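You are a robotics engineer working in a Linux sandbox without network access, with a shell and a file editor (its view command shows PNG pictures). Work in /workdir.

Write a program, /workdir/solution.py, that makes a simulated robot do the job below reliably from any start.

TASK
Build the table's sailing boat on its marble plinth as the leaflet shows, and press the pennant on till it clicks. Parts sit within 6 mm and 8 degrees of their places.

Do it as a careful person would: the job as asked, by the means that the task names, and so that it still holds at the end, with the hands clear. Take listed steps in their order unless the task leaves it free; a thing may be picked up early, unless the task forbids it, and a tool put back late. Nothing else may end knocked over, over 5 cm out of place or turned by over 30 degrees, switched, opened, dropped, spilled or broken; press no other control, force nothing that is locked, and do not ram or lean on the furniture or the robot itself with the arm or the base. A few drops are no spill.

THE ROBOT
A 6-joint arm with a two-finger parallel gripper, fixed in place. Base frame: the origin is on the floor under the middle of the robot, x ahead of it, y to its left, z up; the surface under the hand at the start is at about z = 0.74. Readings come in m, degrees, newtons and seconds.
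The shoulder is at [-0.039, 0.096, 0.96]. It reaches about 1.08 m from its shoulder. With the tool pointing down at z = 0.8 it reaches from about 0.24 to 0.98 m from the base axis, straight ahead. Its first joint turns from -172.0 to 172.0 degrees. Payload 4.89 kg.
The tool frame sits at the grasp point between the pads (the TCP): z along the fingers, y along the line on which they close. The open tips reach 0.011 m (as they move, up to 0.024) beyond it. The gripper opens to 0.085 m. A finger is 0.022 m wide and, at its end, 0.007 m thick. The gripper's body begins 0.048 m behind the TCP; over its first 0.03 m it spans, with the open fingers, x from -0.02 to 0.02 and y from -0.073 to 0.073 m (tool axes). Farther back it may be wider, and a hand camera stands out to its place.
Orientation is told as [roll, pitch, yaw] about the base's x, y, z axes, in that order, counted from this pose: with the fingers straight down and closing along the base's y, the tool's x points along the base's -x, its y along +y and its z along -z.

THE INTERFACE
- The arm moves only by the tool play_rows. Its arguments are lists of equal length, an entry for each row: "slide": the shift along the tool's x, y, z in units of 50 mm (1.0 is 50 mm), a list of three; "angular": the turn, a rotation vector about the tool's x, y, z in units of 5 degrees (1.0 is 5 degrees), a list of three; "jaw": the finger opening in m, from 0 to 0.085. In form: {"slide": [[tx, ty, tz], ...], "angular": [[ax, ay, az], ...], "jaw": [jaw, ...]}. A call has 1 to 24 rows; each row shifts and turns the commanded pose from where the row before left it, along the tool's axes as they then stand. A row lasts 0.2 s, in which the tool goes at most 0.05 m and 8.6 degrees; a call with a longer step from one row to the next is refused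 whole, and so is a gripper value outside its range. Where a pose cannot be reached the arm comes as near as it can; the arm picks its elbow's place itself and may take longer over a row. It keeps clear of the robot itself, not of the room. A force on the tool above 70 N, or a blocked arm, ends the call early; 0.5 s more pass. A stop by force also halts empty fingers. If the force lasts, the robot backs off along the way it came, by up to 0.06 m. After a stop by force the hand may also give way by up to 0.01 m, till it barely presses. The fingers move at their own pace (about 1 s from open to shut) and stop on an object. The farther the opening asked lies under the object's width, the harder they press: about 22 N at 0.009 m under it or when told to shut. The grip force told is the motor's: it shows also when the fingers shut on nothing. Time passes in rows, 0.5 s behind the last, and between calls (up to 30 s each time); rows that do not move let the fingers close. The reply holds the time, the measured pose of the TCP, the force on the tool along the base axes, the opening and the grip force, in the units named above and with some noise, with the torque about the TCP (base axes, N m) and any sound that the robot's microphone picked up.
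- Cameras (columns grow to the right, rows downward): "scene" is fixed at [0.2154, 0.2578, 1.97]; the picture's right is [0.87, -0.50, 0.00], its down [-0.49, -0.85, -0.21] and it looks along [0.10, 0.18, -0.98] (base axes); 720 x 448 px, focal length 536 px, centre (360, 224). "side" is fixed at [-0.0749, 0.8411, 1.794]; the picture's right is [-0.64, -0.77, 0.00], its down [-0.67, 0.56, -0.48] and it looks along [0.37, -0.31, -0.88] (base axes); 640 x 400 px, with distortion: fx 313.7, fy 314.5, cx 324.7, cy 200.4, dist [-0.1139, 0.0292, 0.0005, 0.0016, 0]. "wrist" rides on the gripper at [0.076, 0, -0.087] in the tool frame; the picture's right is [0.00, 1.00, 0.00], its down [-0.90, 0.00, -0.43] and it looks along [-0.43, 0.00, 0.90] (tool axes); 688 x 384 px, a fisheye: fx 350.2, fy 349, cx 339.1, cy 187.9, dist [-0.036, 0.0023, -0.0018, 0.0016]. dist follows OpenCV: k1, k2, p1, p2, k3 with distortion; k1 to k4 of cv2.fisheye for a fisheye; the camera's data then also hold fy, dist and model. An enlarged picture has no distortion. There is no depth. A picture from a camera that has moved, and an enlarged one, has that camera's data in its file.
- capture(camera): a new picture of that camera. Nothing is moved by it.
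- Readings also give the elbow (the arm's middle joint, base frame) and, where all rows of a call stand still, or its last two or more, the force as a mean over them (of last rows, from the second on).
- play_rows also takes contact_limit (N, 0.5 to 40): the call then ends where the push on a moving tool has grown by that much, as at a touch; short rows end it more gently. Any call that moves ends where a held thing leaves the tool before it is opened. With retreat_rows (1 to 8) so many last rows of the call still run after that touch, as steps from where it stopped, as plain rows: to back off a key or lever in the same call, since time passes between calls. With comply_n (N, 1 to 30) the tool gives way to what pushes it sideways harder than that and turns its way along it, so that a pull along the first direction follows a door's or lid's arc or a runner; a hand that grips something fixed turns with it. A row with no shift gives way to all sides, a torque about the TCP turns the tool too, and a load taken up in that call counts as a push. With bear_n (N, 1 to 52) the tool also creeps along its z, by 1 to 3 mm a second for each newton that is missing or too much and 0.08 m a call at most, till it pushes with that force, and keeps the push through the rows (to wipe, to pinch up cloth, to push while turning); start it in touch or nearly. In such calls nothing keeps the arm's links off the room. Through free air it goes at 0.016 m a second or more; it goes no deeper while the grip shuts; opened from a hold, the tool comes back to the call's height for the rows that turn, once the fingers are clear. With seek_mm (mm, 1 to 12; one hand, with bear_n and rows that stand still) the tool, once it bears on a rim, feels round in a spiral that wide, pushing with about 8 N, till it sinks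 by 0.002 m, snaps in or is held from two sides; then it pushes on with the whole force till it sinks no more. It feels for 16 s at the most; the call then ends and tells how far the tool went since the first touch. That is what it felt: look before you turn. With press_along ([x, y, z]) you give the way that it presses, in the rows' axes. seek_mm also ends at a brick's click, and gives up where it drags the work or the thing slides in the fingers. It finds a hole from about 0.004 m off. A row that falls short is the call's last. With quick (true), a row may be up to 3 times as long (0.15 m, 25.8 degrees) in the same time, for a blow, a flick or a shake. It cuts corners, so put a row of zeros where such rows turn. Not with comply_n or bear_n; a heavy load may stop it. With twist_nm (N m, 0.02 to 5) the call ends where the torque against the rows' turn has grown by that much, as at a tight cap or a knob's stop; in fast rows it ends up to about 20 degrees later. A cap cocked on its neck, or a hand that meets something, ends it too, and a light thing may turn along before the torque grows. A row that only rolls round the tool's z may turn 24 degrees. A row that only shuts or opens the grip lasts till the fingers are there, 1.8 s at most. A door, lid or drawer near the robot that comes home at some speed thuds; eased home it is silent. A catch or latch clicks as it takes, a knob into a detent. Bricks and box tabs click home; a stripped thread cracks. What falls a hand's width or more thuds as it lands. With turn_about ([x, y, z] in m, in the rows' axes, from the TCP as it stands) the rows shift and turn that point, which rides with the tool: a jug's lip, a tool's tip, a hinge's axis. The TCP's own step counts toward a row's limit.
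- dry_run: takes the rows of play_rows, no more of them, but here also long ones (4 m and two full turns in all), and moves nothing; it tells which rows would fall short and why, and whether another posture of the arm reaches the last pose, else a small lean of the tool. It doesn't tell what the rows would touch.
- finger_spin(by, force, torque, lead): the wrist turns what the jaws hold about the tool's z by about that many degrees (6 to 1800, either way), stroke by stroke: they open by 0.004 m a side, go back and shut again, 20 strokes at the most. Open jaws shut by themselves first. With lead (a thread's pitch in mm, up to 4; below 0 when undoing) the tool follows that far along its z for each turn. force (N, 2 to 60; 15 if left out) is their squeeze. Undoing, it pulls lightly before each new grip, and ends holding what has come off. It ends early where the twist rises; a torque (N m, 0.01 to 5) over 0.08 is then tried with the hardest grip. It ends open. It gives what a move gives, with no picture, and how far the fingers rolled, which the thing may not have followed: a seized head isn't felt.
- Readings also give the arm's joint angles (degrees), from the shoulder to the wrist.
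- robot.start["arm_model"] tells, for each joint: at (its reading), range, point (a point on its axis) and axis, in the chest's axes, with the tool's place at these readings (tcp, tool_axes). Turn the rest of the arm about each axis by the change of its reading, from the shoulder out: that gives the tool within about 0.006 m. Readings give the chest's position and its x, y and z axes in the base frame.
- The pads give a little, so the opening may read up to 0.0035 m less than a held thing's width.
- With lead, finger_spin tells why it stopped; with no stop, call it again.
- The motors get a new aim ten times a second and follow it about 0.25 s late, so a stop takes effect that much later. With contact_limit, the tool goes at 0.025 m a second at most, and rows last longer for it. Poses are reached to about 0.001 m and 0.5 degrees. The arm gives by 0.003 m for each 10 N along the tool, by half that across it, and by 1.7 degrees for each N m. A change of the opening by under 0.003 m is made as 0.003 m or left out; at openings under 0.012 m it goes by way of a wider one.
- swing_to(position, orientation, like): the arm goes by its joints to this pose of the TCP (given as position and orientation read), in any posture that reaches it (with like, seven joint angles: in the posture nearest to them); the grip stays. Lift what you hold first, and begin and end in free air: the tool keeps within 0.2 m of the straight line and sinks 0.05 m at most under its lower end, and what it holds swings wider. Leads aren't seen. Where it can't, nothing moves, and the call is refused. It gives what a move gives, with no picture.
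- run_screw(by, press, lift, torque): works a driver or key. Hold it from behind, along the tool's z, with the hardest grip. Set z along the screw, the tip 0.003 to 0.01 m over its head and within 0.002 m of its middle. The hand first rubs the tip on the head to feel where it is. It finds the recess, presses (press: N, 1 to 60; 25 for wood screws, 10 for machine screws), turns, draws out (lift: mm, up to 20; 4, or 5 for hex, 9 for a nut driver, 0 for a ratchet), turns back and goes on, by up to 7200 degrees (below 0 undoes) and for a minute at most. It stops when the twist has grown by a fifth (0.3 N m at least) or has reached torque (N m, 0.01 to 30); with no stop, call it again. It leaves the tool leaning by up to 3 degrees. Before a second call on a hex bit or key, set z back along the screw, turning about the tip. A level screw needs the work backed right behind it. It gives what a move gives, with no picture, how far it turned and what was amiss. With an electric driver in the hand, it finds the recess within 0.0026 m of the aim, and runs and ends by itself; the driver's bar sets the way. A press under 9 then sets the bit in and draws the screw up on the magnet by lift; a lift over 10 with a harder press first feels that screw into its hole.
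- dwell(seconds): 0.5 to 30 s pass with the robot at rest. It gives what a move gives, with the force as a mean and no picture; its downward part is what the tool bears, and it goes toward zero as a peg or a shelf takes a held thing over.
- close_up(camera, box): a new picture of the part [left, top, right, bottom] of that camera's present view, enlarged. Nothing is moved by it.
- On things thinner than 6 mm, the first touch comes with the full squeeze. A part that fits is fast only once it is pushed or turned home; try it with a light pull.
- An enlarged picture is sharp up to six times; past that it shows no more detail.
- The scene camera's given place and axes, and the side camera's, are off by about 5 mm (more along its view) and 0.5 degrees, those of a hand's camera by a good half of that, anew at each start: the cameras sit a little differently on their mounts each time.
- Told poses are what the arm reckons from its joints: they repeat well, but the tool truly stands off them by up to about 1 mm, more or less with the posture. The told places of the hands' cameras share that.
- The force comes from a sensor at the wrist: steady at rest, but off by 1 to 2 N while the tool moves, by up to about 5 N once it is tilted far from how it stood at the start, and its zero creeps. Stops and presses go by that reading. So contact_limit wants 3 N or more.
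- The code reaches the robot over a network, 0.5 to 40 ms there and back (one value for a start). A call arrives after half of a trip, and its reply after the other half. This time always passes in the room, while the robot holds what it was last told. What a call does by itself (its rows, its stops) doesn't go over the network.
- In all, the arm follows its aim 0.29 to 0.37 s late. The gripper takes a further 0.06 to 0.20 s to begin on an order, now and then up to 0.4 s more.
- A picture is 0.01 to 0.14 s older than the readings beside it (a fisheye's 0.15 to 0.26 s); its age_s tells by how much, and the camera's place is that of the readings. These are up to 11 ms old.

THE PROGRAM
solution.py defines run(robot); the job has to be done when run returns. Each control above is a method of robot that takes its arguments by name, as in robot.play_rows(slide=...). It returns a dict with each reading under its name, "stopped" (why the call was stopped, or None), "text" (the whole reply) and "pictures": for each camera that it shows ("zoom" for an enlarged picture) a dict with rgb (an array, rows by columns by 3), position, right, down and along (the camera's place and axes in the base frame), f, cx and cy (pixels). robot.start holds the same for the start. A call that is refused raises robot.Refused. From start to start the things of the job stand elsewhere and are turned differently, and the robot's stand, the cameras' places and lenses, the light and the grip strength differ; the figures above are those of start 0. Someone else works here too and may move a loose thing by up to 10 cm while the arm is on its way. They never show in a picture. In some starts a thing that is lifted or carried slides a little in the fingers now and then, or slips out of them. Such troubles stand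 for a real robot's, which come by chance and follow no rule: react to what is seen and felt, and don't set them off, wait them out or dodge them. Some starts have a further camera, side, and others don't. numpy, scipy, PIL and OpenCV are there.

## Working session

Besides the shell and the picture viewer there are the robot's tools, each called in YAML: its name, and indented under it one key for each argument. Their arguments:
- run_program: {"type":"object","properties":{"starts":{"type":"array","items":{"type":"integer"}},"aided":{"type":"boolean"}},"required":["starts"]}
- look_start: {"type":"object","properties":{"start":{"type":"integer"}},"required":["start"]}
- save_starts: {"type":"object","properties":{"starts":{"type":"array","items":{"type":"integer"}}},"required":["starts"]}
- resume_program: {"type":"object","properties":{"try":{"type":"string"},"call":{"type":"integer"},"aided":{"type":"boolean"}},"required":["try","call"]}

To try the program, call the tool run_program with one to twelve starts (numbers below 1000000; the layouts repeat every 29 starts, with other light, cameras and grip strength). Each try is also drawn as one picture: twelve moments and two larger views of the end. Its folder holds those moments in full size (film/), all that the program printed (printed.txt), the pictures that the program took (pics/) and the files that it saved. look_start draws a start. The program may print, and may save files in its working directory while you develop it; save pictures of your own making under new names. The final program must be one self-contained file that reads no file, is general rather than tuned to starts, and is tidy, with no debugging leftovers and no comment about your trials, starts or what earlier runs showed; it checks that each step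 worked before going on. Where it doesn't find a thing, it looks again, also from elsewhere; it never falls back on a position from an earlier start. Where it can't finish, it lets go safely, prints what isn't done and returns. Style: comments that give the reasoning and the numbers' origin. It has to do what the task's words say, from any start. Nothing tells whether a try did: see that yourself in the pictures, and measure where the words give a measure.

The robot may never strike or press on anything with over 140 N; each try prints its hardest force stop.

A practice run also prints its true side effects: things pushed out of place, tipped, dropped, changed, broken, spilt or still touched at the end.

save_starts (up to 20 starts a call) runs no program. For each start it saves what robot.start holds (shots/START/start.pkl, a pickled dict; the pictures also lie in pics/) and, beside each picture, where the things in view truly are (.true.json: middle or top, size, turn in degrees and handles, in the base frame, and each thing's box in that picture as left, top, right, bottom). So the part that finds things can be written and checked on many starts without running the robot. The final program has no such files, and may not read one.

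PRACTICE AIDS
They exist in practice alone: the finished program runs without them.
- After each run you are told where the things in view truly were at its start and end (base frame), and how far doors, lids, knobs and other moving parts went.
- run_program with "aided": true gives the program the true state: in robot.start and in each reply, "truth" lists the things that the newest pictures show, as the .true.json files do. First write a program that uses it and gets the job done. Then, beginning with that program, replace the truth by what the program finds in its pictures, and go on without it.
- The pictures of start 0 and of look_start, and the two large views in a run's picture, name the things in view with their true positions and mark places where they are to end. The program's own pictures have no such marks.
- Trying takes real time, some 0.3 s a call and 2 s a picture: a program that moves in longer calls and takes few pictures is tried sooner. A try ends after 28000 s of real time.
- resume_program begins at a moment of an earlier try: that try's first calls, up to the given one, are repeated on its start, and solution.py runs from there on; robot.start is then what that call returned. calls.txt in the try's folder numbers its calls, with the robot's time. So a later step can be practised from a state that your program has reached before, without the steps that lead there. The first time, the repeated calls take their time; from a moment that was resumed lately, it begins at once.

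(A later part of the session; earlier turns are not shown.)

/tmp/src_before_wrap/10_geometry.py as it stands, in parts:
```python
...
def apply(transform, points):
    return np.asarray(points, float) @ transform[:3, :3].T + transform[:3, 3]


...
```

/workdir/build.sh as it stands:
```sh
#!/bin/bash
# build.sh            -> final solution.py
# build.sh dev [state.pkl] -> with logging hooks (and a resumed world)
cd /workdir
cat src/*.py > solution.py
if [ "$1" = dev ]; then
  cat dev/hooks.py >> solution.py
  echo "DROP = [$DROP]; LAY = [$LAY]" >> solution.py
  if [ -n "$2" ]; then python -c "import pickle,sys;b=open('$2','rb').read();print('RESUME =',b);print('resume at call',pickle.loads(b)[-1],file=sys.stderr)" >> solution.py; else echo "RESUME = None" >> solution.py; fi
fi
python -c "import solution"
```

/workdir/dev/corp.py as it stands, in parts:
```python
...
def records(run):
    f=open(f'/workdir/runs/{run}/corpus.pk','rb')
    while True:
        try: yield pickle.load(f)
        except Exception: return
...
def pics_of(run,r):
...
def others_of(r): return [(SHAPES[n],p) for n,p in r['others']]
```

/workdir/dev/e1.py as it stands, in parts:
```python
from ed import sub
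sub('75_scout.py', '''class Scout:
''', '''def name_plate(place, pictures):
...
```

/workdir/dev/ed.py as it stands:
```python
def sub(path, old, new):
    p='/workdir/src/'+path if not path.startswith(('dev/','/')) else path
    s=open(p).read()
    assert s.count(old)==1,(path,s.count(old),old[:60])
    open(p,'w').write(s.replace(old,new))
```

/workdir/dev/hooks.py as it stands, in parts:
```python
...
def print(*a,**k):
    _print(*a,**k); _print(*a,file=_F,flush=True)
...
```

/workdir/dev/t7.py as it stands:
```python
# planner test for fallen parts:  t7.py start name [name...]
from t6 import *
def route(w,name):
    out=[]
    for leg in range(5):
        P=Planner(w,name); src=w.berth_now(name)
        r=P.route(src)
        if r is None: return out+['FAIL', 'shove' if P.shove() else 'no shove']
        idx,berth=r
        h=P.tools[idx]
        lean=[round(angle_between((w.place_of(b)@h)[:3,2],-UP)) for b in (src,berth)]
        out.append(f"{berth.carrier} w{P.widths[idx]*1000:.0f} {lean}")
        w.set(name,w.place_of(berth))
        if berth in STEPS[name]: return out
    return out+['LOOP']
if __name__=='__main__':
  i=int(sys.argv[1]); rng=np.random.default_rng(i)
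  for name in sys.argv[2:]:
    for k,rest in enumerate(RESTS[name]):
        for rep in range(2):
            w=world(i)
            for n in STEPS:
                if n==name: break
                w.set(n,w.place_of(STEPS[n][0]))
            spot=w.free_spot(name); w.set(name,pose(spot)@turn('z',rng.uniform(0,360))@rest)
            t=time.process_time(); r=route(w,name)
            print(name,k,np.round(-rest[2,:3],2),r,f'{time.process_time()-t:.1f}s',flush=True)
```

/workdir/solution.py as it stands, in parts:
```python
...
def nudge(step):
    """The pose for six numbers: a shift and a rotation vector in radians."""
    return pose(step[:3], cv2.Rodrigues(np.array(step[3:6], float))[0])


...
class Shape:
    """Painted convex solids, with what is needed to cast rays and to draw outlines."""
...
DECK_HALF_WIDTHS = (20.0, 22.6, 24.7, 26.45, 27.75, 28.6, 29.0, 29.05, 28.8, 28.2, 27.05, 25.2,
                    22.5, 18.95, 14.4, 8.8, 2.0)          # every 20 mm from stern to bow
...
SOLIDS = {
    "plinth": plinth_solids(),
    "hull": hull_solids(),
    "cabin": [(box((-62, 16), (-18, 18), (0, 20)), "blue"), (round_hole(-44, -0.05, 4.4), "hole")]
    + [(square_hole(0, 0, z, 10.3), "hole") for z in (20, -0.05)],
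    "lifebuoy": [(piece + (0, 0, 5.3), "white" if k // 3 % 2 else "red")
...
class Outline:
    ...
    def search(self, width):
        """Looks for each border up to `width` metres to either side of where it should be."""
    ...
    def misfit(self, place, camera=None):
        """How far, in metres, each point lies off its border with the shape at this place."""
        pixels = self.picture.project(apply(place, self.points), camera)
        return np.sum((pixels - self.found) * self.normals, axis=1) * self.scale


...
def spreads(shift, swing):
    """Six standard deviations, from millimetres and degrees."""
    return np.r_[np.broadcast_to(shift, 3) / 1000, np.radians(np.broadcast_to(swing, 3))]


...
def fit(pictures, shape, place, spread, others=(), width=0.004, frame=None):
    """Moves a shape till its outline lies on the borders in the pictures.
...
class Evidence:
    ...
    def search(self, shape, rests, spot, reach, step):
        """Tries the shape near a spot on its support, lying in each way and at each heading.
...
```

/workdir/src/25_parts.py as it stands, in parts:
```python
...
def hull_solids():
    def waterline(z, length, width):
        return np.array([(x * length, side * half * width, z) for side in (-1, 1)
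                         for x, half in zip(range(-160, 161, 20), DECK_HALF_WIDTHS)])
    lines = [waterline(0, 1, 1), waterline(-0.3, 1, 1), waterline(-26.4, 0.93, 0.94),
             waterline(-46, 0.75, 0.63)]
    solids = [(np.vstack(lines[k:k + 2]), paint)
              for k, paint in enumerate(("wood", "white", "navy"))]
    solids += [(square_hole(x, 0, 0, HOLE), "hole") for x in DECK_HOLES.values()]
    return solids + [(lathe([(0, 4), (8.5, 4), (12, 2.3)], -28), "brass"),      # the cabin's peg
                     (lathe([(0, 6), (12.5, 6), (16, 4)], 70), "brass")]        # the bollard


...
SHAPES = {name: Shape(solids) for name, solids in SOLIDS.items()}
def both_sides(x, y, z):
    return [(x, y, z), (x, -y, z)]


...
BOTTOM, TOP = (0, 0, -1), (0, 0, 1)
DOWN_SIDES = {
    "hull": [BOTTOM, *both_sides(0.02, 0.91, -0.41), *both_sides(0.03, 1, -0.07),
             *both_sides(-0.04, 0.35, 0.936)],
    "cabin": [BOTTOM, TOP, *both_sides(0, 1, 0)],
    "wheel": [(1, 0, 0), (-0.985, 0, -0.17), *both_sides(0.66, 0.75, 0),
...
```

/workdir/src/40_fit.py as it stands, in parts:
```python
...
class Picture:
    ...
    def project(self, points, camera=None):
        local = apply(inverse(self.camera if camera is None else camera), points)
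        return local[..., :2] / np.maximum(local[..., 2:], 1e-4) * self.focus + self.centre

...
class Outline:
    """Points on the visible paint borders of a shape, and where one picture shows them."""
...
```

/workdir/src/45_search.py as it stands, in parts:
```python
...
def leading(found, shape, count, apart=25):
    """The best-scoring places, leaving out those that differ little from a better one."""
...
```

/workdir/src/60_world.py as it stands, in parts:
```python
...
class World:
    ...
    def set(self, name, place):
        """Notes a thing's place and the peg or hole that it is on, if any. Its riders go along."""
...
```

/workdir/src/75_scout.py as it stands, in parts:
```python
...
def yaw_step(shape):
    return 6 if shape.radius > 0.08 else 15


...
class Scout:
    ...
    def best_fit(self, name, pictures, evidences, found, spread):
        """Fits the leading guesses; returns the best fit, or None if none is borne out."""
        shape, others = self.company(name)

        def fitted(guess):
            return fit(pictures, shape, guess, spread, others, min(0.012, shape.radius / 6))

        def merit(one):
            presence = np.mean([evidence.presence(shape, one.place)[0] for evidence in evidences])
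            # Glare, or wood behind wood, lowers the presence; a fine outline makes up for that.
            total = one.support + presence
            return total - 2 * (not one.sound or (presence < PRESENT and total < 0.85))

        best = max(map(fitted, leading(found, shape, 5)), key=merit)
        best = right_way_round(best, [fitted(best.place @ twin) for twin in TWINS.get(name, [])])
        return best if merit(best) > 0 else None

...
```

```bash
cd /workdir/dev && cat > /tmp/t3.py <<'EOF'
from corp import *
np.set_printoptions(precision=3,suppress=True)
R={r['n']:r for r in records('042_start117')}
tiles=[]
for n in (75,87):
    r=R[n]; pics=pics_of('042_start117',r)
    for p in pics:
        place=r['new']; shape=SHAPES['hull']
        row=[]
        for x in (145,-145):
            c=p.project(apply(place,np.array([x,0,-23])/1000)); Z=4
            M=np.array([[Z,0,240-Z*c[0]],[0,Z,240-Z*c[1]]],np.float32)
            im=cv2.warpAffine(p.rgb.astype(np.uint8),M,(480,480),flags=cv2.INTER_CUBIC)
            o=Outline(p,shape,place,[])
            for px in o.pixels: cv2.circle(im,tuple(np.round((px-c)*Z+240).astype(int)),1,(255,0,255),-1)
            row.append(im)
        tiles.append(np.vstack(row))
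cv2.imwrite('/tmp/m.jpg',np.hstack(tiles)[...,::-1])
EOF
PYTHONPATH=.:$PYTHONPATH python /tmp/t3.py
```

```text
(no output)
```

View /tmp/m.jpg

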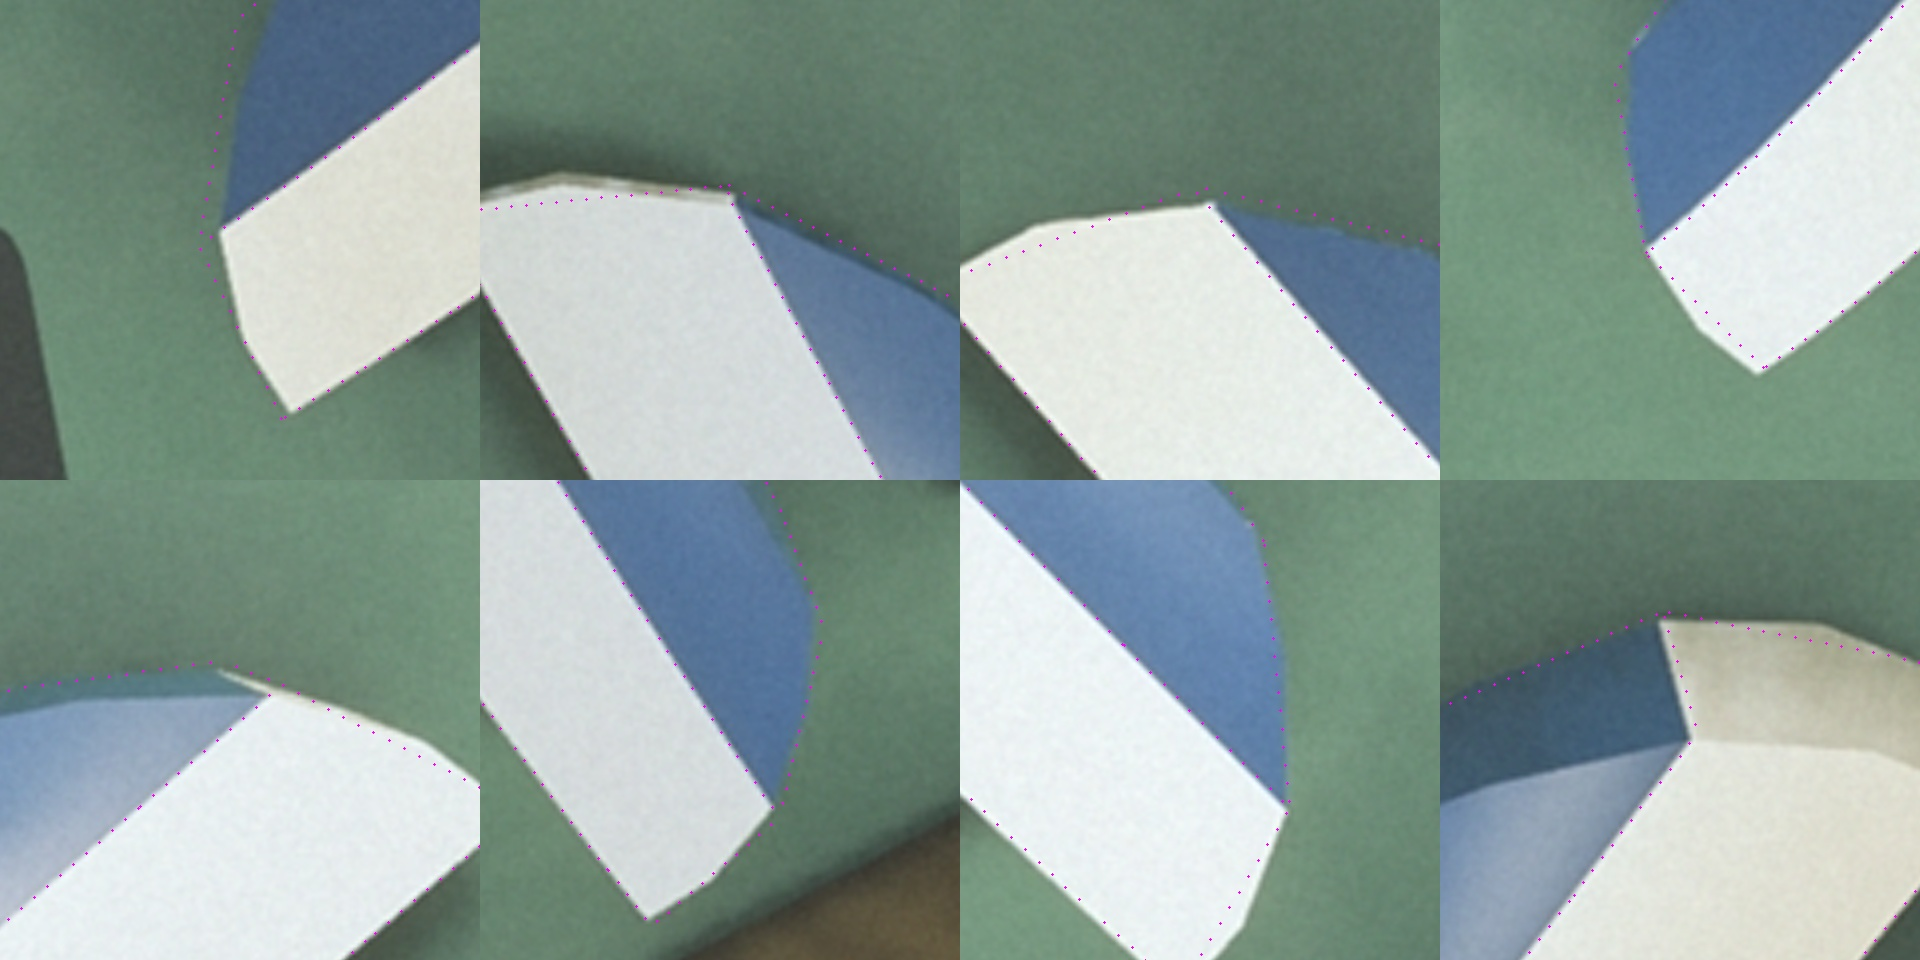

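```bash
cd /workdir/dev && cat > /tmp/t4.py <<'EOF'
from corp import *
import solution as S, glob, os
from scipy.optimize import least_squares
np.set_printoptions(precision=3,suppress=True,linewidth=160)
def solids(q):
    def wl(z,l,w): return np.array([(x*l,s*h*w,z) for s in(-1,1) for x,h in zip(range(-160,161,20),DECK_HALF_WIDTHS)])
    L=[wl(0,1,1),wl(-.3,1,1),wl(*q[0:3]),wl(*q[3:6]),wl(*q[6:9]),wl(-46,*q[9:11])]
    return [(np.vstack(L[0:2]),'wood'),(np.vstack(L[1:4]),'white'),(np.vstack(L[3:6]),'navy')]+SOLIDS['hull'][3:]
def corners(q): return np.vstack([p for p,_ in solids(q)])/1000
sets=[]
R={r['n']:r for r in records('042_start117')}
sets.append([pics_of('042_start117',R[75])+pics_of('042_start117',R[87])+pics_of('042_start117',R[90]),R[90]['new'],others_of(R[90]),3])
for run in ['042_start98','042_start100','042_start102','042_start104','042_start106','042_start116','042_start118','041_start90','041_start93']:
    for r in records(run):
        if r['name']=='hull' and len(r['pics'])==2 and 'confirm' in r['stack']:
            sets.append([pics_of(run,r),r['new'],others_of(r),1]); break
print(len(sets))
q=np.array([-12,.985,.99,-26.4,.922,.94,-37,.84,.80,.75,.63])
for it,w in enumerate((.003,.002,.0015,.001,.001)):
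    sh=Shape(solids(q)); O=[]; info=[]
    for s in sets:
        f=fit(s[0],sh,s[1],spreads(2,1),s[2],.002); s[1]=f.place; info.append(f'{f.support:.2f}/{f.doubt:.2f}')
        O.append([Outline(p,sh,f.place,s[2],900).search(w) for p in s[0]])
    print(info)
    def res(v):
        C=corners(v[:11]); out=[]
        for k,(s,os_) in enumerate(zip(sets,O)):
            pl=s[1]@nudge(v[11+6*k:17+6*k]*1e-3)
            for o in os_:
                o.points=C[o.edges[:,0]]*(1-o.share)+C[o.edges[:,1]]*o.share
                out.append(o.misfit(pl)*1000*o.weight*s[3]**.5)
        return np.concatenate(out+[(v[:11]-q)/np.array([2,.02,.02]*3+[.02,.02])*.3])
    r=least_squares(res,np.r_[q,np.zeros(6*len(sets))],loss='cauchy',f_scale=.3,x_scale=np.r_[[1,.01,.01]*3,.01,.01,np.ones(6*len(sets))],max_nfev=8)
    q=r.x[:11]; print(it,q)
print('old',[ (lambda f:f'{f.support:.2f}/{f.doubt:.2f}')(fit(s[0],SHAPES['hull'],s[1],spreads(2,1),s[2],.002)) for s in sets])
EOF
PYTHONPATH=.:$PYTHONPATH python /tmp/t4.py
```

```text
10
['0.72/0.48', '0.75/0.23', '0.76/0.27', '0.75/0.26', '0.76/0.26', '0.73/0.29', '0.80/0.18', '0.69/0.42', '0.80/0.16', '0.75/0.19']
0 [-12.127   0.981   1.017 -26.483   0.917   0.934 -37.945   0.822   0.832   0.715   0.609]
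['0.73/0.33', '0.74/0.24', '0.75/0.23', '0.74/0.27', '0.74/0.25', '0.73/0.26', '0.78/0.20', '0.71/0.31', '0.78/0.18', '0.74/0.20']
1 [-12.472   0.98    1.013 -26.422   0.917   0.936 -35.281   0.845   0.849   0.71    0.734]
['0.73/0.36', '0.72/0.33', '0.75/0.23', '0.73/0.26', '0.74/0.24', '0.72/0.27', '0.77/0.22', '0.71/0.30', '0.78/0.19', '0.73/0.22']
2 [-12.315   0.98    1.022 -26.413   0.917   0.936 -36.368   0.826   0.874   0.707   0.648]
['0.72/0.40', '0.72/0.34', '0.75/0.22', '0.73/0.26', '0.74/0.24', '0.72/0.25', '0.78/0.21', '0.71/0.29', '0.78/0.19', '0.73/0.21']
3 [-12.67    0.979   1.017 -26.424   0.917   0.936 -35.87    0.833   0.849   0.711   0.738]
['0.73/0.43', '0.72/0.36', '0.75/0.23', '0.73/0.26', '0.74/0.24', '0.72/0.26', '0.78/0.21', '0.71/0.30', '0.78/0.20', '0.73/0.22']
4 [-12.417   0.979   1.024 -26.402   0.917   0.936 -36.743   0.821   0.856   0.708   0.662]
old ['0.68/0.64', '0.72/0.30', '0.73/0.33', '0.72/0.32', '0.72/0.33', '0.69/0.38', '0.77/0.23', '0.66/0.46', '0.78/0.18', '0.73/0.21']
```

```bash
cd /workdir/dev && cat > /tmp/t5.py <<'EOF'
from corp import *
np.set_printoptions(precision=3,suppress=True,linewidth=160)
seen=set()
for r in records('042_start117'):
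    if r['name']=='hull' and r['n']>90:
        k=tuple(p['call'] for p in r['pics'])
        if k not in seen:
            seen.add(k); t=r['truth']; print(r['n'],k,t['centre'],t.get('tilt'),t['yaw'],[s for s in r['stack'] if s in('identify','measure','candidates','study','take_aim')],apply(r['new'],SHAPES['hull'].middle))
EOF
PYTHONPATH=.:$PYTHONPATH python /tmp/t5.py | head -30
```

```text
91 (98,) [0.182, 0.555, 0.816] 14 13.0 ['take_aim'] [0.184 0.535 0.83 ]
93 (101, 102) [0.475, 0.321, 0.954] 61 29.0 ['study'] [0.491 0.302 0.962]
130 (105, 106) [0.681, 0.346, 0.953] 58 -31.0 ['study'] [0.672 0.319 0.963]
167 (109, 110) [0.475, 0.322, 0.953] 57 28.0 ['study'] [0.491 0.299 0.963]
204 (119,) [0.138, 0.499, 0.771] 0 133.0 ['identify'] [0.137 0.488 0.768]
209 (119, 122) [0.138, 0.499, 0.771] 0 133.0 ['identify'] [0.144 0.495 0.776]
214 (125,) [0.138, 0.499, 0.771] 0 133.0 ['candidates'] [0.139 0.499 0.771]
217 (128,) [0.138, 0.499, 0.771] 0 133.0 ['identify'] [0.139 0.499 0.771]
222 (133,) [0.138, 0.499, 0.771] 0 133.0 [] [0.139 0.499 0.771]
223 (152,) [0.034, 0.483, 0.767] 159 88.0 ['candidates'] [0.016 0.44  0.769]
226 (155,) [0.034, 0.483, 0.767] 159 88.0 ['identify'] [-0.013  0.415  0.769]
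231 (155, 159) [0.034, 0.483, 0.767] 159 88.0 ['identify'] [0.035 0.481 0.766]
236 (168, 172) [0.034, 0.483, 0.767] 159 88.0 ['measure'] [0.035 0.481 0.766]
237 (175,) [0.034, 0.483, 0.767] 159 88.0 ['identify'] [0.049 0.435 0.769]
242 (175, 179) [0.034, 0.483, 0.767] 159 88.0 ['identify'] [0.035 0.481 0.766]
247 (182,) [0.034, 0.483, 0.767] 159 88.0 ['candidates'] [0.017 0.536 0.768]
250 (185,) [0.034, 0.483, 0.767] 159 88.0 ['identify'] [-0.026  0.415  0.768]
255 (185, 189) [0.034, 0.483, 0.767] 159 88.0 ['identify'] [0.035 0.478 0.767]
260 (192,) [0.034, 0.483, 0.767] 159 88.0 ['identify'] [0.043 0.461 0.769]
265 (192, 196) [0.034, 0.483, 0.767] 159 88.0 ['identify'] [0.026 0.435 0.768]
270 (199,) [0.034, 0.483, 0.767] 159 88.0 ['identify'] [0.015 0.488 0.768]
275 (199, 202) [0.034, 0.483, 0.767] 159 88.0 ['identify'] [0.036 0.483 0.767]
280 (213, 217) [0.073, 0.465, 0.767] 160 62.0 ['measure'] [0.076 0.468 0.767]
281 (220,) [0.073, 0.465, 0.767] 160 62.0 ['identify'] [0.06  0.427 0.769]
286 (220, 224) [0.073, 0.465, 0.767] 160 62.0 ['identify'] [0.051 0.419 0.763]
291 (227,) [0.073, 0.465, 0.767] 160 62.0 ['candidates'] [0.075 0.459 0.768]
294 (230,) [0.073, 0.465, 0.767] 160 62.0 ['identify'] [0.092 0.451 0.768]
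299 (230, 234) [0.073, 0.465, 0.767] 160 62.0 ['identify'] [0.077 0.45  0.761]
304 (237,) [0.073, 0.465, 0.767] 160 62.0 ['identify'] [0.068 0.415 0.769]
309 (237, 241) [0.073, 0.465, 0.767] 160 62.0 ['identify'] [0.071 0.45  0.76 ]
```

```bash
cd /workdir/dev && python - <<'EOF'
s=open('/tmp/t4.py').read()
s=s.replace("for run in [","sets.append([sum((pics_of('042_start117',R[n]) for n in (231,236,242,275)),[]),R[236]['new'],others_of(R[236]),2])\nfor run in [",1)
s=s.replace("q=np.array([-12,.985,.99,-26.4,.922,.94,-37,.84,.80,.75,.63])","q=np.array([-12.3,.98,1,-26.4,.917,.936,-36.5,.825,.82,.71,.63])")
s+='''
sh=Shape(solids(q)); tiles=[]
for s in sets[:2]:
    row=[]
    for p in s[0][:4]:
        im=np.ascontiguousarray(p.rgb.astype(np.uint8)); o=Outline(p,sh,s[1],s[2]).search(.0006)
        ok=(np.abs(o.misfit(s[1]))<np.maximum(.0004,o.scale))&(o.weight>.3)
        for px,g in zip(o.pixels,ok): cv2.circle(im,tuple(np.round(px*8).astype(int)),8,(0,0,255) if g else (255,0,255),-1,cv2.LINE_AA,3)
        row.append(cv2.resize(im,(640,640)))
    tiles.append(np.hstack(row[:3]))
cv2.imwrite('/tmp/m.jpg',np.vstack(tiles)[...,::-1])
print(sets[0][1][2],sets[1][1][2])
'''
open('/tmp/t4.py','w').write(s)
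EOF
PYTHONPATH=.:$PYTHONPATH python /tmp/t4.py
```

```text
11
['0.72/0.38', '0.92/0.39', '0.74/0.28', '0.77/0.21', '0.75/0.24', '0.76/0.22', '0.74/0.23', '0.79/0.22', '0.75/0.22', '0.78/0.18', '0.74/0.20']
0 [-12.69    0.981   1.    -26.433   0.918   0.936 -38.356   0.812   0.787   0.712   0.617]
['0.72/0.36', '0.92/0.34', '0.74/0.31', '0.78/0.20', '0.75/0.24', '0.76/0.23', '0.75/0.24', '0.79/0.20', '0.74/0.25', '0.79/0.16', '0.75/0.20']
1 [-12.769   0.98    1.001 -26.468   0.918   0.935 -34.991   0.856   0.832   0.714   0.624]
['0.73/0.34', '0.93/0.19', '0.74/0.29', '0.77/0.22', '0.74/0.26', '0.75/0.23', '0.74/0.25', '0.79/0.21', '0.74/0.25', '0.79/0.18', '0.74/0.21']
2 [-12.827   0.98    1.001 -26.458   0.918   0.935 -35.778   0.848   0.82    0.713   0.619]
['0.73/0.34', '0.93/0.20', '0.73/0.28', '0.77/0.22', '0.74/0.25', '0.76/0.23', '0.74/0.24', '0.79/0.20', '0.73/0.27', '0.78/0.18', '0.74/0.21']
3 [-12.859   0.98    1.    -26.466   0.917   0.935 -34.792   0.858   0.83    0.713   0.626]
['0.73/0.33', '0.92/0.26', '0.74/0.33', '0.77/0.21', '0.74/0.26', '0.75/0.24', '0.74/0.24', '0.79/0.21', '0.74/0.25', '0.79/0.18', '0.74/0.21']
4 [-12.857   0.98    1.    -26.465   0.917   0.935 -34.702   0.858   0.831   0.713   0.627]
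old ['0.68/0.63', '0.76/0.61', '0.72/0.30', '0.73/0.33', '0.72/0.32', '0.72/0.33', '0.69/0.38', '0.77/0.23', '0.66/0.46', '0.78/0.18', '0.73/0.22']
[-0.004 -0.994  0.113  0.77 ] [ 0.052  0.358 -0.932  0.752]
```

View /tmp/m.jpg

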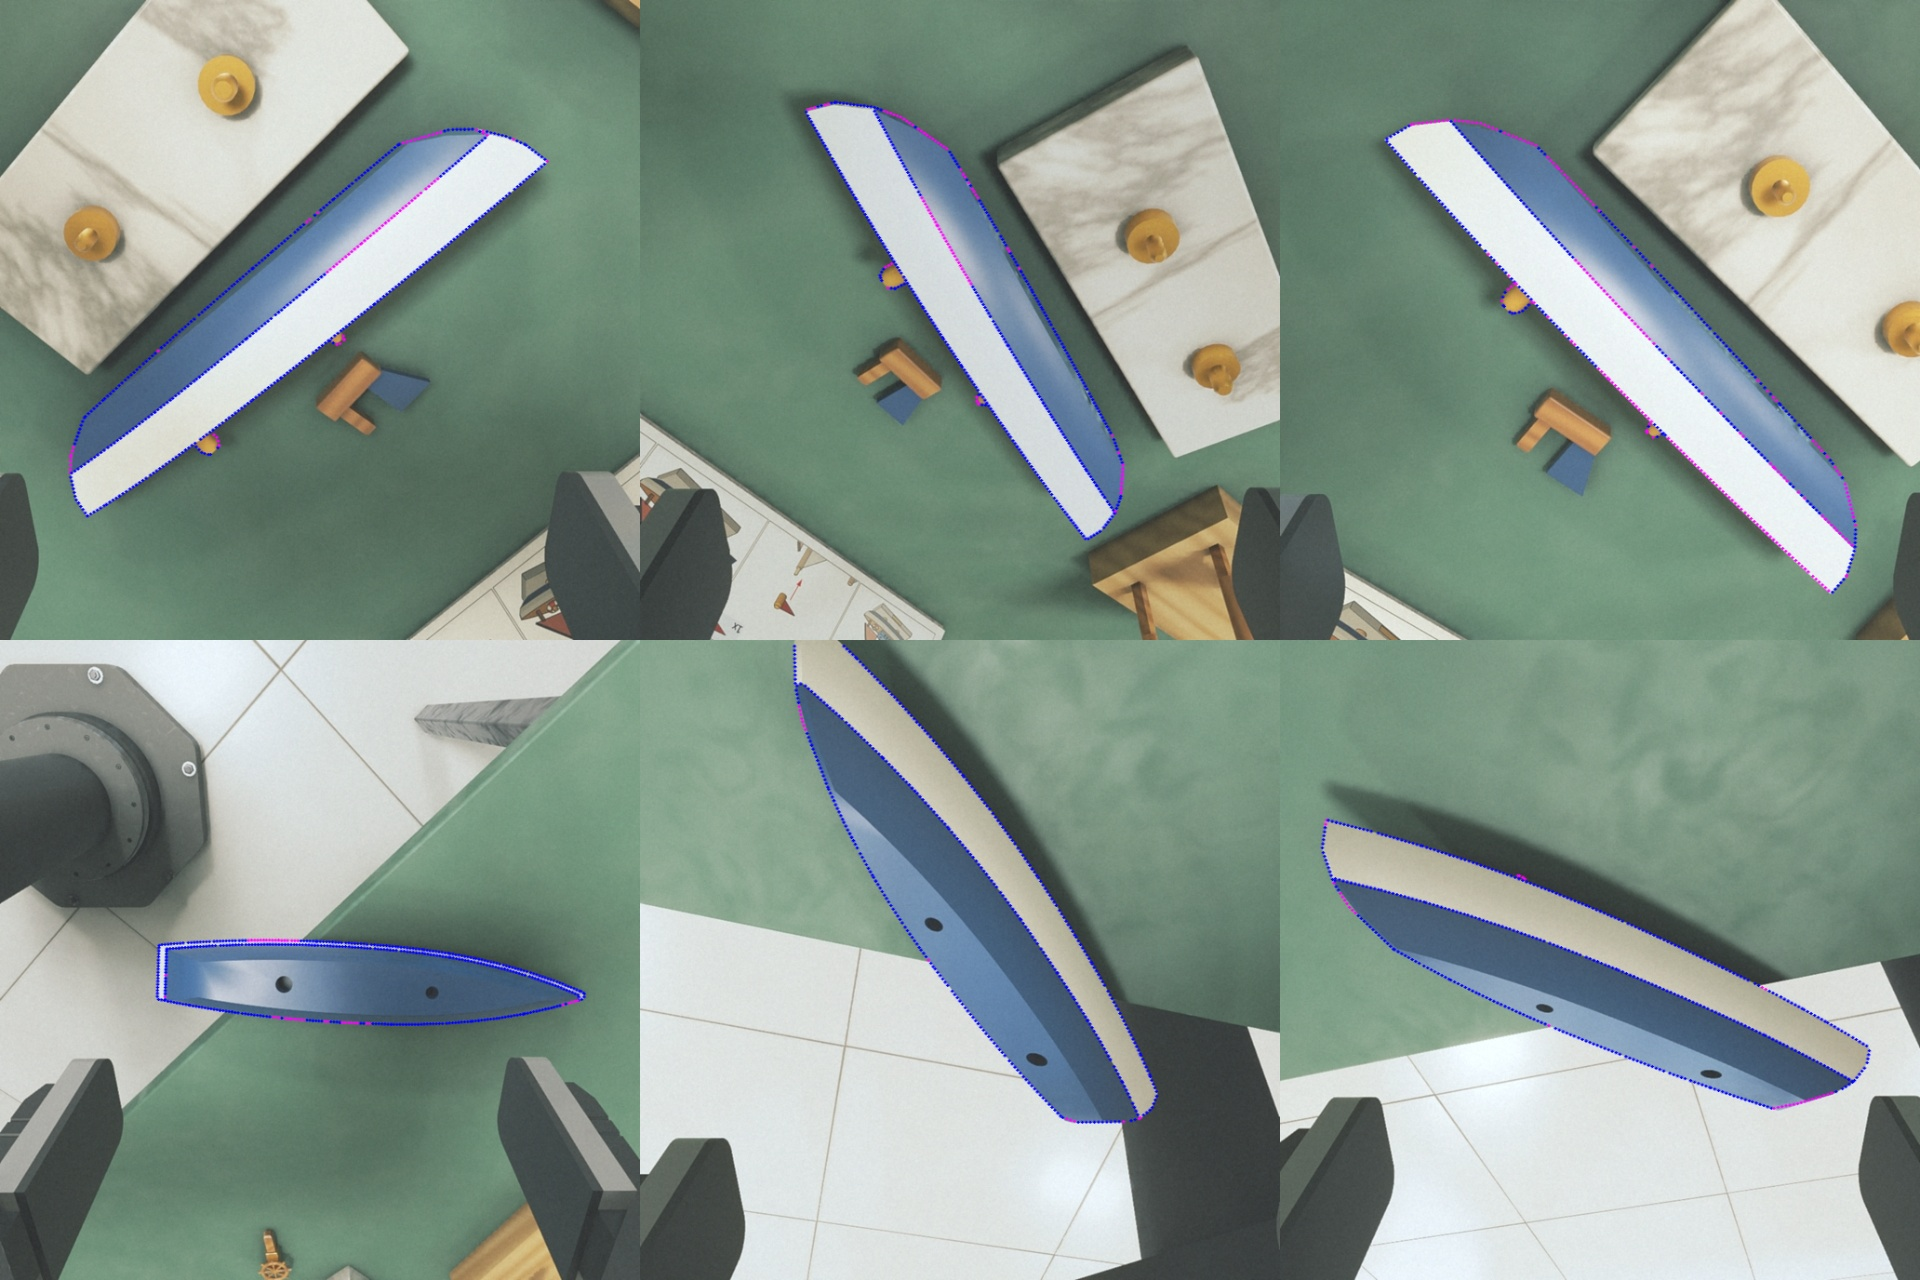

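```bash
cd /workdir/dev && sed -e "s/wl(\*q\[6:9\]),wl(-46/wl(-45.99,*q[9:11]),wl(-46/" /tmp/t4.py > /tmp/t6.py && PYTHONPATH=.:$PYTHONPATH python /tmp/t6.py | tail -4;  sed -e "s/q=np.array(\[-12.3,.98,1,-26.4,.917,.936,-36.5,.825,.82,.71,.63\])/q=np.array([-12.9,.98,1,-26.45,.917,.935,-39,.80,.75,.715,.62])/" -e "s/(.003,.002,.0015,.001,.001)/(.0015,.0015,.0011,.0011)/" /tmp/t4.py > /tmp/t7.py && PYTHONPATH=.:$PYTHONPATH python /tmp/t7.py | tail -10
```

```text
['0.74/0.33', '0.92/0.32', '0.74/0.29', '0.77/0.21', '0.75/0.25', '0.76/0.23', '0.75/0.24', '0.79/0.22', '0.73/0.28', '0.79/0.18', '0.75/0.20']
4 [-12.736   0.98    1.    -26.479   0.918   0.935 -36.5     0.825   0.82    0.738   0.616]
old ['0.68/0.63', '0.76/0.61', '0.72/0.31', '0.73/0.33', '0.72/0.32', '0.72/0.33', '0.69/0.38', '0.77/0.23', '0.66/0.46', '0.78/0.18', '0.73/0.22']
[-0.005 -0.994  0.112  0.77 ] [ 0.051  0.358 -0.932  0.752]
['0.72/0.35', '0.92/0.39', '0.74/0.29', '0.77/0.20', '0.75/0.24', '0.76/0.22', '0.75/0.22', '0.79/0.22', '0.74/0.25', '0.79/0.18', '0.74/0.21']
0 [-12.785   0.98    1.    -26.446   0.918   0.936 -35.88    0.836   0.859   0.715   0.616]
['0.73/0.33', '0.90/0.33', '0.74/0.31', '0.77/0.21', '0.75/0.25', '0.76/0.23', '0.75/0.24', '0.79/0.18', '0.74/0.26', '0.80/0.17', '0.75/0.19']
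1 [-12.782   0.98    1.    -26.444   0.918   0.936 -38.041   0.817   0.793   0.712   0.627]
['0.73/0.36', '0.92/0.34', '0.74/0.30', '0.77/0.21', '0.75/0.24', '0.76/0.22', '0.75/0.24', '0.80/0.20', '0.74/0.26', '0.80/0.16', '0.75/0.19']
2 [-12.759   0.98    1.    -26.446   0.918   0.936 -37.581   0.82    0.797   0.715   0.619]
['0.73/0.34', '0.93/0.33', '0.73/0.32', '0.77/0.21', '0.75/0.24', '0.76/0.23', '0.74/0.24', '0.79/0.22', '0.74/0.26', '0.79/0.17', '0.74/0.21']
3 [-12.795   0.98    1.    -26.447   0.918   0.935 -36.99    0.828   0.805   0.715   0.619]
old ['0.68/0.63', '0.76/0.61', '0.72/0.30', '0.73/0.33', '0.72/0.32', '0.72/0.34', '0.69/0.38', '0.77/0.23', '0.66/0.46', '0.78/0.18', '0.73/0.22']
[-0.005 -0.994  0.113  0.77 ] [ 0.052  0.359 -0.932  0.752]
```

```bash
cd /workdir/dev && cat > /tmp/e3.py <<'EOF'
from ed import sub
sub('25_parts.py', '''    lines = [waterline(0, 1, 1), waterline(-0.3, 1, 1), waterline(-26.4, 0.93, 0.94),
             waterline(-46, 0.75, 0.63)]
    solids = [(np.vstack(lines[k:k + 2]), paint)
              for k, paint in enumerate(("wood", "white", "navy"))]
''', '''    lines = [waterline(0, 1, 1), waterline(-0.3, 1, 1), waterline(-12.8, 0.98, 1),
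             waterline(-26.45, 0.918, 0.935), waterline(-46, 0.738, 0.616)]
    solids = [(np.vstack(lines[:2]), "wood"), (np.vstack(lines[1:4]), "white"),
              (np.vstack(lines[3:]), "navy")]
''')
sub('25_parts.py', '''    "hull": [BOTTOM, *both_sides(0.02, 0.91, -0.41), *both_sides(0.03, 1, -0.07),
             *both_sides(-0.04, 0.35, 0.936)],
''', '''    "hull": [BOTTOM, *both_sides(0.005, 0.994, -0.112), *both_sides(0.02, 0.905, -0.426),
             *both_sides(-0.05, 0.358, 0.932)],
''')
sub('75_scout.py', '''        best = max(map(fitted, leading(found, shape, 5)), key=merit)
''', '''        best = max(map(fitted, leading(found, shape, 5, yaw_step(shape) + 10)), key=merit)
''')
EOF
PYTHONPATH=.:$PYTHONPATH python /tmp/e3.py && cd .. && ./build.sh && python /tmp/t1.py | sed -n '1,/---/p'; ./build.sh dev runs/042_start117/state_survey.pkl
```

```text
0 1.0 roll None 0.35
   route (np.float64(0.058), 'plinth', array([506.2, 420.3, 816. ]), np.float64(1.0)) 1.22
1 0.11 roll None 0.01
   route (np.float64(0.046), None, array([168.2, 523.5, 770.2]), np.float64(0.11)) 1.35
2 0.11 roll None 0.02
   route (np.float64(0.046), None, array([168.2, 493.7, 770.2]), np.float64(0.11)) 1.38
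3 0.43 roll None 0.01
   route (np.float64(0.046), None, array([168.2, 523.5, 770.2]), np.float64(0.11)) 1.53
4 0.43 roll None 0.02
   route (np.float64(0.046), None, array([168.2, 493.7, 770.2]), np.float64(0.11)) 1.6
5 -0.93 roll None 0.01
   route None 1.98
6 -0.93 roll None 0.02
   route None 1.7
---resume at call 41
```

resume_program:
  try: "042_start117"
  call: 64
  aided: true

```text
start 117: the program ran to its end; ended at 987 s after 417 calls; force stops 0; side effects: none; picture: runs/043_start117/film.png
truly, at the start (base frame, m): boat hull middle [0.595, 0.483, 0.771], turned -43.0 degrees; blue cabin middle [0.818, 0.195, 0.75], turned -177.0 degrees; red lifebuoy middle [0.307, 0.844, 0.745], turned 47.0 degrees; steering wheel middle [0.354, 0.399, 0.748], turned 8.0 degrees; boat rudder middle [0.636, 0.54, 0.746], turned -39.0 degrees; blue mizzen sail middle [0.359, 0.635, 0.816], turned -32.0 degrees; orange jib sail middle [0.666, 0.212, 0.83], turned -53.0 degrees; white main sail middle [0.379, 0.706, 0.846], turned -32.0 degrees; red pennant middle [0.63, 0.143, 0.781], turned -53.0 degrees; sail block middle [0.353, 0.681, 0.755], turned -32.0 degrees
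truly, at the end (base frame, m): boat hull middle [0.169, 0.5, 0.769], turned -6.0 degrees; blue cabin middle [0.818, 0.195, 0.75], turned -177.0 degrees; red lifebuoy middle [0.307, 0.844, 0.745], turned 47.0 degrees; steering wheel middle [0.354, 0.399, 0.748], turned 8.0 degrees; boat rudder middle [0.636, 0.54, 0.746], turned -39.0 degrees; blue mizzen sail middle [0.359, 0.635, 0.816], turned -32.0 degrees; orange jib sail middle [0.666, 0.212, 0.83], turned -53.0 degrees; white main sail middle [0.379, 0.706, 0.846], turned -32.0 degrees; red pennant middle [0.63, 0.143, 0.781], turned -53.0 degrees
Trying again, as the hull was not as it had been seen.
Trying again, as no hold suited the hull as it lay.
Trying again, as no hold suited the hull as it lay.
Trying again, as no hold suited the hull as it lay.
Trying again, as no hold suited the hull as it lay.
Trying again, as no hold suited the hull as it lay.
Trying again, as no hold suited the hull as it lay.
Trying again, as no hold suited the hull as it lay.
Trying again, as no hold suited the hull as it lay.
Trying again, as no hold suited the hull as it lay.
Trying again, as no hold suited the hull as it lay.
Trying again, as no hold suited the hull as it lay.
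Trying again, as no hold suited the hull as it lay.
Trying again, as no hold suited the hull as it lay.
Trying again, as no hold suited the hull as it lay.
Not done, as the hull would not go in its place. Not in place: hull, cabin, lifebuoy, wheel, rudder, mizzen, jib, main sail, pennant.
```

```bash
cd /workdir && grep -av presence runs/043_start117/log.txt | cut -c1-200 | head -110
```

```text
[ 43     0] build hull
[ 43     0]  refresh
[ 44     0]  pick hull
[ 44     0]   route
[ 44     0]   route -> plinth w 0.058 tcp [-0.    0.   -3.08] z [ 0.  0. -1.] 1.1s
[ 49   135]   fit#1 hull q=0.02 d=0.93 moved [ 0.11 -0.12  0.01] [-0.    0.    0.05] err [6.44 2.71 3.1 ]
[ 49   135]   relocate hull
[ 49   135]    measure hull 0.008
[ 57   149]     fit#2 hull q=0.03 d=0.95 moved [ 0.06 -1.64  0.  ] [ 0.   -0.02 -0.99] err [5.38 1.62 3.09]
[ 57   149]    measure -> False
[ 57   149]    identify hull
[ 60   151]     fit#3 hull q=0.88 d=0.14 moved [ 3.89  0.51 -0.33] [-0.37  0.28 -0.01] err [ 0.54 -0.18  0.06]
[ 60   151]     fit#4 hull q=0.40 d=0.84 moved [ 4.77 -0.1   1.05] [-0.04  0.64  0.08] err [-12.44  14.5    0.51]
[ 60   151]     fit#5 hull q=0.06 d=0.92 moved [-3.06  0.31  0.44] [ 0.02  0.78 -0.39] err [ 4.64 -1.71  1.22]
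[ 60   151]     fit#6 hull q=0.10 d=0.90 moved [ 1.37 -1.11 -2.27] [ 0.01  0.14 -0.06] err [-9.19 -2.01  1.25]
[ 60   151]     fit#7 hull q=0.08 d=0.90 moved [-1.01  0.91 -2.01] [-0.04  1.62  0.76] err [-9.56 -2.14  1.24]
[ 60   151]    identify -> True
Trying again, as the hull was not as it had been seen.
[ 60   151]  refresh
[ 61   151]  pick hull
[ 61   151]   route
[ 61   151]   route -> None w 0.046 tcp [-10.   -24.24 -23.  ] z [ 0.  1. -0.] 1.3s
[ 65   159]   fit#8 hull q=0.89 d=0.41 moved [ 0.7  -0.11 -0.28] [-0.2  -0.04  0.06] err [ 0.78 -0.91  0.19]
[ 65   159]   grasp 0.046
[ 67   162]    . 8 5 [575.9 478.6 803.2] F [-0.3, -0.2, -0.4] w 0.058 
[ 68   164]    . 7 5 [576.9 479.4 791.4] F [-0.2, 0.2, -0.9] w 0.058 
[ 74   170]    feel [ 0.1  -0.22 -0.39] [576.  479.9 792.5] 0.058
[ 77   174]   feel [ 0.08 -0.39 -3.44] [575.9 479.9 799.8] 0.046
[ 79   176]   feel [-0.18 -0.54 -3.03] [576.1 479.8 811.8] 0.046
[ 79   176]  take_aim 0.35
[ 82   183]   fit#9 hull q=0.82 d=0.17 moved [0.78 1.31 0.08] [-0.13 -0.05  0.23] err [ 1.1  -0.01  0.07]
[ 82   183]  take_aim -> True
[ 82   183]  lower
[ 83   184]   enter 0.0 -0.004
[ 89   190]    . 8 4 [158.  497.6 793. ] F [-0.7, -0.1, -2.9] w 0.046 stopped in row 6: the force on the tool changed by as much as was asked; the commanded pose now lies on the row's line, as far alo
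[ 89   190]   enter -> True
[ 89   190]  lower -> True
[ 89   190]  release
[ 91   194]   measure hull
[ 99   206]    fit#10 hull q=0.88 d=0.29 moved [0.5  0.96 0.1 ] [-0.17  0.39 -0.19] err [ 0.51 -0.16 -0.38]
[ 99   206]   measure -> True
[ 99   206]  refresh
[100   206]  pick hull
[100   206]   shove hull
[103   218]    . 17 4 [167.7 537.7 815. ] F [-0.2, 0.0, 0.0] w 0.0 
[104   221]    . 21 5 [168.1 505.4 816.4] F [0.0, 0.5, -0.3] w 0.0 stopped in row 14: the force on the tool changed by as much as was asked; the commanded pose now lies on the row's line, as far along
[106   224]   relocate hull
[106   224]    measure hull 0.008
[114   236]     fit#11 hull q=0.02 d=0.96 moved [-0.39 -0.13 -0.75] [ 0.01 -1.23  0.15] err [ -0.13 -19.04   0.64]
[114   236]    measure -> False
[114   236]    identify hull
[117   239]     fit#12 hull q=0.12 d=0.86 moved [-2.32 -0.17 -0.87] [ 0.04  0.23 -0.04] err [ 0.58 -1.83 -0.41]
[117   239]     fit#13 hull q=0.18 d=0.82 moved [ 2.43 -0.02  0.25] [-0.    0.02  0.02] err [-22.34   1.44  -0.49]
[117   239]     fit#14 hull q=0.38 d=0.71 moved [-8.02 -0.83 -2.45] [-0.06  0.45 -0.23] err [ 1.79 -1.65  0.13]
[117   239]     fit#15 hull q=0.15 d=0.85 moved [ 1.67  0.84 -1.72] [0.01 1.43 0.68] err [-14.21   1.03   0.25]
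[117   239]     fit#16 hull q=0.10 d=0.90 moved [0.58 0.65 1.4 ] [ 0.    0.33 -0.16] err [ -9.65 -13.83   0.25]
[121   249]     fit#17 hull q=0.47 d=0.86 moved [-0.4   9.52  2.42] [-10.02  -2.02   2.09] err [-20.12  -0.35   0.11]
[121   249]     fit#18 hull q=0.12 d=0.90 moved [1.94 3.71 3.03] [-0.96  3.05 10.13] err [-1.66 20.05 60.62]
[121   249]     fit#19 hull q=0.11 d=0.95 moved [-0.24 -0.98  1.54] [-6.7   2.53  1.49] err [ -9.62  -6.94 -34.14]
[121   249]     fit#20 hull q=0.17 d=0.90 moved [ 4.7  -5.38  2.56] [11.77  2.97  0.22] err [-40.44  -5.11 -25.39]
[121   249]     fit#21 hull q=0.04 d=0.93 moved [-2.43  0.62 -0.34] [-3.26  1.13  4.75] err [-14.68 -17.72 -67.31]
[121   249]    identify -> False
[121   249]    find hull
[124   258]     fit#22 hull q=0.61 d=0.33 moved [2.73 0.71 1.65] [ 0.01  0.39 -0.18] err [0.99 1.5  0.25]
[124   258]     fit#23 hull q=0.60 d=0.53 moved [ 6.54 -0.1   0.53] [ 0.03 -1.4  -0.66] err [0.93 1.92 0.25]
[124   258]     fit#24 hull q=0.18 d=0.79 moved [-1.66  1.14 -0.53] [ 0.03 -0.24 -0.64] err [  4.21 -16.1    0.15]
[124   258]     identify hull
[127   267]      fit#25 hull q=0.15 d=0.86 moved [-0.25 -0.11 -0.8 ] [ 0.04  0.92 -0.11] err [ 0.5   0.7  -0.46]
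[127   267]      fit#26 hull q=0.14 d=0.89 moved [ 1.46  0.04 -0.27] [0.01 0.37 0.03] err [-11.48   0.76  -0.47]
[127   267]      fit#27 hull q=0.29 d=0.69 moved [-0.73 -1.08 -2.61] [-0.07  0.15 -0.16] err [ 0.18 -1.32  0.15]
[127   267]      fit#28 hull q=0.13 d=0.87 moved [-0.95 -0.06  0.04] [0.02 0.71 0.36] err [-20.26   0.65   0.24]
[127   267]      fit#29 hull q=0.06 d=0.90 moved [ 1.52 -0.13  0.34] [-0.02  0.41  0.2 ] err [-20.86 -11.03   0.24]
[130   273]      fit#30 hull q=0.21 d=0.92 moved [ 0.69 -0.47  2.4 ] [ 3.58 -1.3  -0.47] err [-15.99  -3.44  -7.02]
[130   273]      fit#31 hull q=0.83 d=0.19 moved [ 7.67  4.61 -4.92] [ 3.32 -7.2  -5.04] err [ 0.43 -0.39 -0.  ]
[130   273]      fit#32 hull q=0.14 d=0.87 moved [-0.99  3.38  1.3 ] [-6.14  1.41 -4.25] err [-11.84  -3.44  -4.35]
[130   273]      fit#33 hull q=0.14 d=0.85 moved [-0.01  0.52 -0.28] [11.45  2.78 -6.91] err [-1.84 -1.17  2.1 ]
[130   273]      fit#34 hull q=0.22 d=0.82 moved [-3.64  3.87 -2.22] [-12.15  -1.03   1.79] err [-5.75  2.12  4.98]
[130   273]     identify -> True
Trying again, as no hold suited the hull as it lay.
[130   273]  refresh
[131   273]  pick hull
[131   273]   shove hull
[134   287]    . 17 4 [168.3 527.1 815.8] F [-0.4, -0.2, -0.5] w 0.0 
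[135   289]    . 21 5 [168.2 505.  817.1] F [-0.9, 0.7, 1.4] w 0.0 stopped in row 10: the force on the tool changed by as much as was asked; the commanded pose now lies on the row's line, as far along
[137   292]   relocate hull
[137   292]    measure hull 0.008
[145   304]     fit#35 hull q=0.08 d=0.96 moved [-1.45  0.46  1.19] [-0.02  0.77 -0.23] err [ -1.69 -15.35   1.94]
[145   304]    measure -> False
[145   304]    identify hull
[148   307]     fit#36 hull q=0.20 d=0.80 moved [-1.5  -0.09  0.09] [ 0.08  1.3  -0.09] err [ 1.05  0.82 -0.39]
[148   307]     fit#37 hull q=0.14 d=0.89 moved [ 4.38 -0.25  2.  ] [-0.    0.25  0.07] err [-8.47  0.87 -0.53]
[148   307]     fit#38 hull q=0.40 d=0.60 moved [-1.9  -1.04 -2.59] [-0.03  0.67 -0.43] err [ 0.77 -2.06  0.14]
[148   307]     fit#39 hull q=0.19 d=0.87 moved [-0.15  0.94 -2.07] [0.01 0.32 0.17] err [-19.78   0.47   0.23]
[148   307]     fit#40 hull q=0.05 d=0.91 moved [0.39 1.21 2.62] [-0.01 -0.03  0.01] err [ -2.55 -11.7    0.26]
[152   318]     fit#41 hull q=0.41 d=0.81 moved [0.9  1.72 0.38] [-9.92 -2.34  3.9 ] err [-5.96 -0.61  0.08]
[152   318]     fit#42 hull q=0.06 d=0.93 moved [ 1.13 -0.4   1.26] [ 6.32  0.42 -5.83] err [-47.71  -5.6   -3.49]
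[152   318]     fit#43 hull q=0.17 d=0.89 moved [8.63 7.7  0.45] [-0.8   2.79  5.95] err [ 6.15 13.5  40.86]
[152   318]     fit#44 hull q=0.04 d=0.93 moved [-1.19 -0.09  0.21] [-3.38  1.42  4.75] err [-15.3  -20.55 -69.43]
[152   318]     fit#45 hull q=0.84 d=0.67 moved [ 17.83 -13.03  14.91] [-17.77   8.32  13.49] err [-0.44 -0.59  0.67]
[152   318]    identify -> False
[152   318]    find hull
[155   326]     fit#46 hull q=0.61 d=0.35 moved [2.45 0.64 1.48] [ 0.01  0.62 -0.29] err [0.65 1.33 0.25]
[155   326]     fit#47 hull q=0.58 d=0.54 moved [ 6.61 -0.01  0.33] [ 0.04 -1.62 -0.76] err [0.8  1.7  0.25]
[155   326]     fit#48 hull q=0.18 d=0.78 moved [-0.12  1.12 -0.44] [ 0.03 -0.19 -0.49] err [  5.74 -16.11   0.15]
[155   326]     identify hull
[158   335]      fit#49 hull q=0.15 d=0.85 moved [ 0.38 -0.14 -0.8 ] [ 0.04  1.27 -0.11] err [ 0.69  0.52 -0.43]
[158   335]      fit#50 hull q=0.14 d=0.88 moved [ 1.3   0.04 -0.13] [ 0.01  0.08 -0.  ] err [-11.75   0.68  -0.46]
[158   335]      fit#51 hull q=0.31 d=0.68 moved [-0.03 -1.1  -2.68] [-0.07  0.38 -0.29] err [ 0.48 -1.57  0.12]
[158   335]      fit#52 hull q=0.12 d=0.88 moved [-1.94  0.1  -0.39] [-0.    1.14  0.51] err [-8.21  0.46  0.22]
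[158   335]      fit#53 hull q=0.04 d=0.92 moved [-0.01 -0.58  1.24] [ 0.02 -0.48 -0.22] err [-28.71 -18.37   0.25]
```

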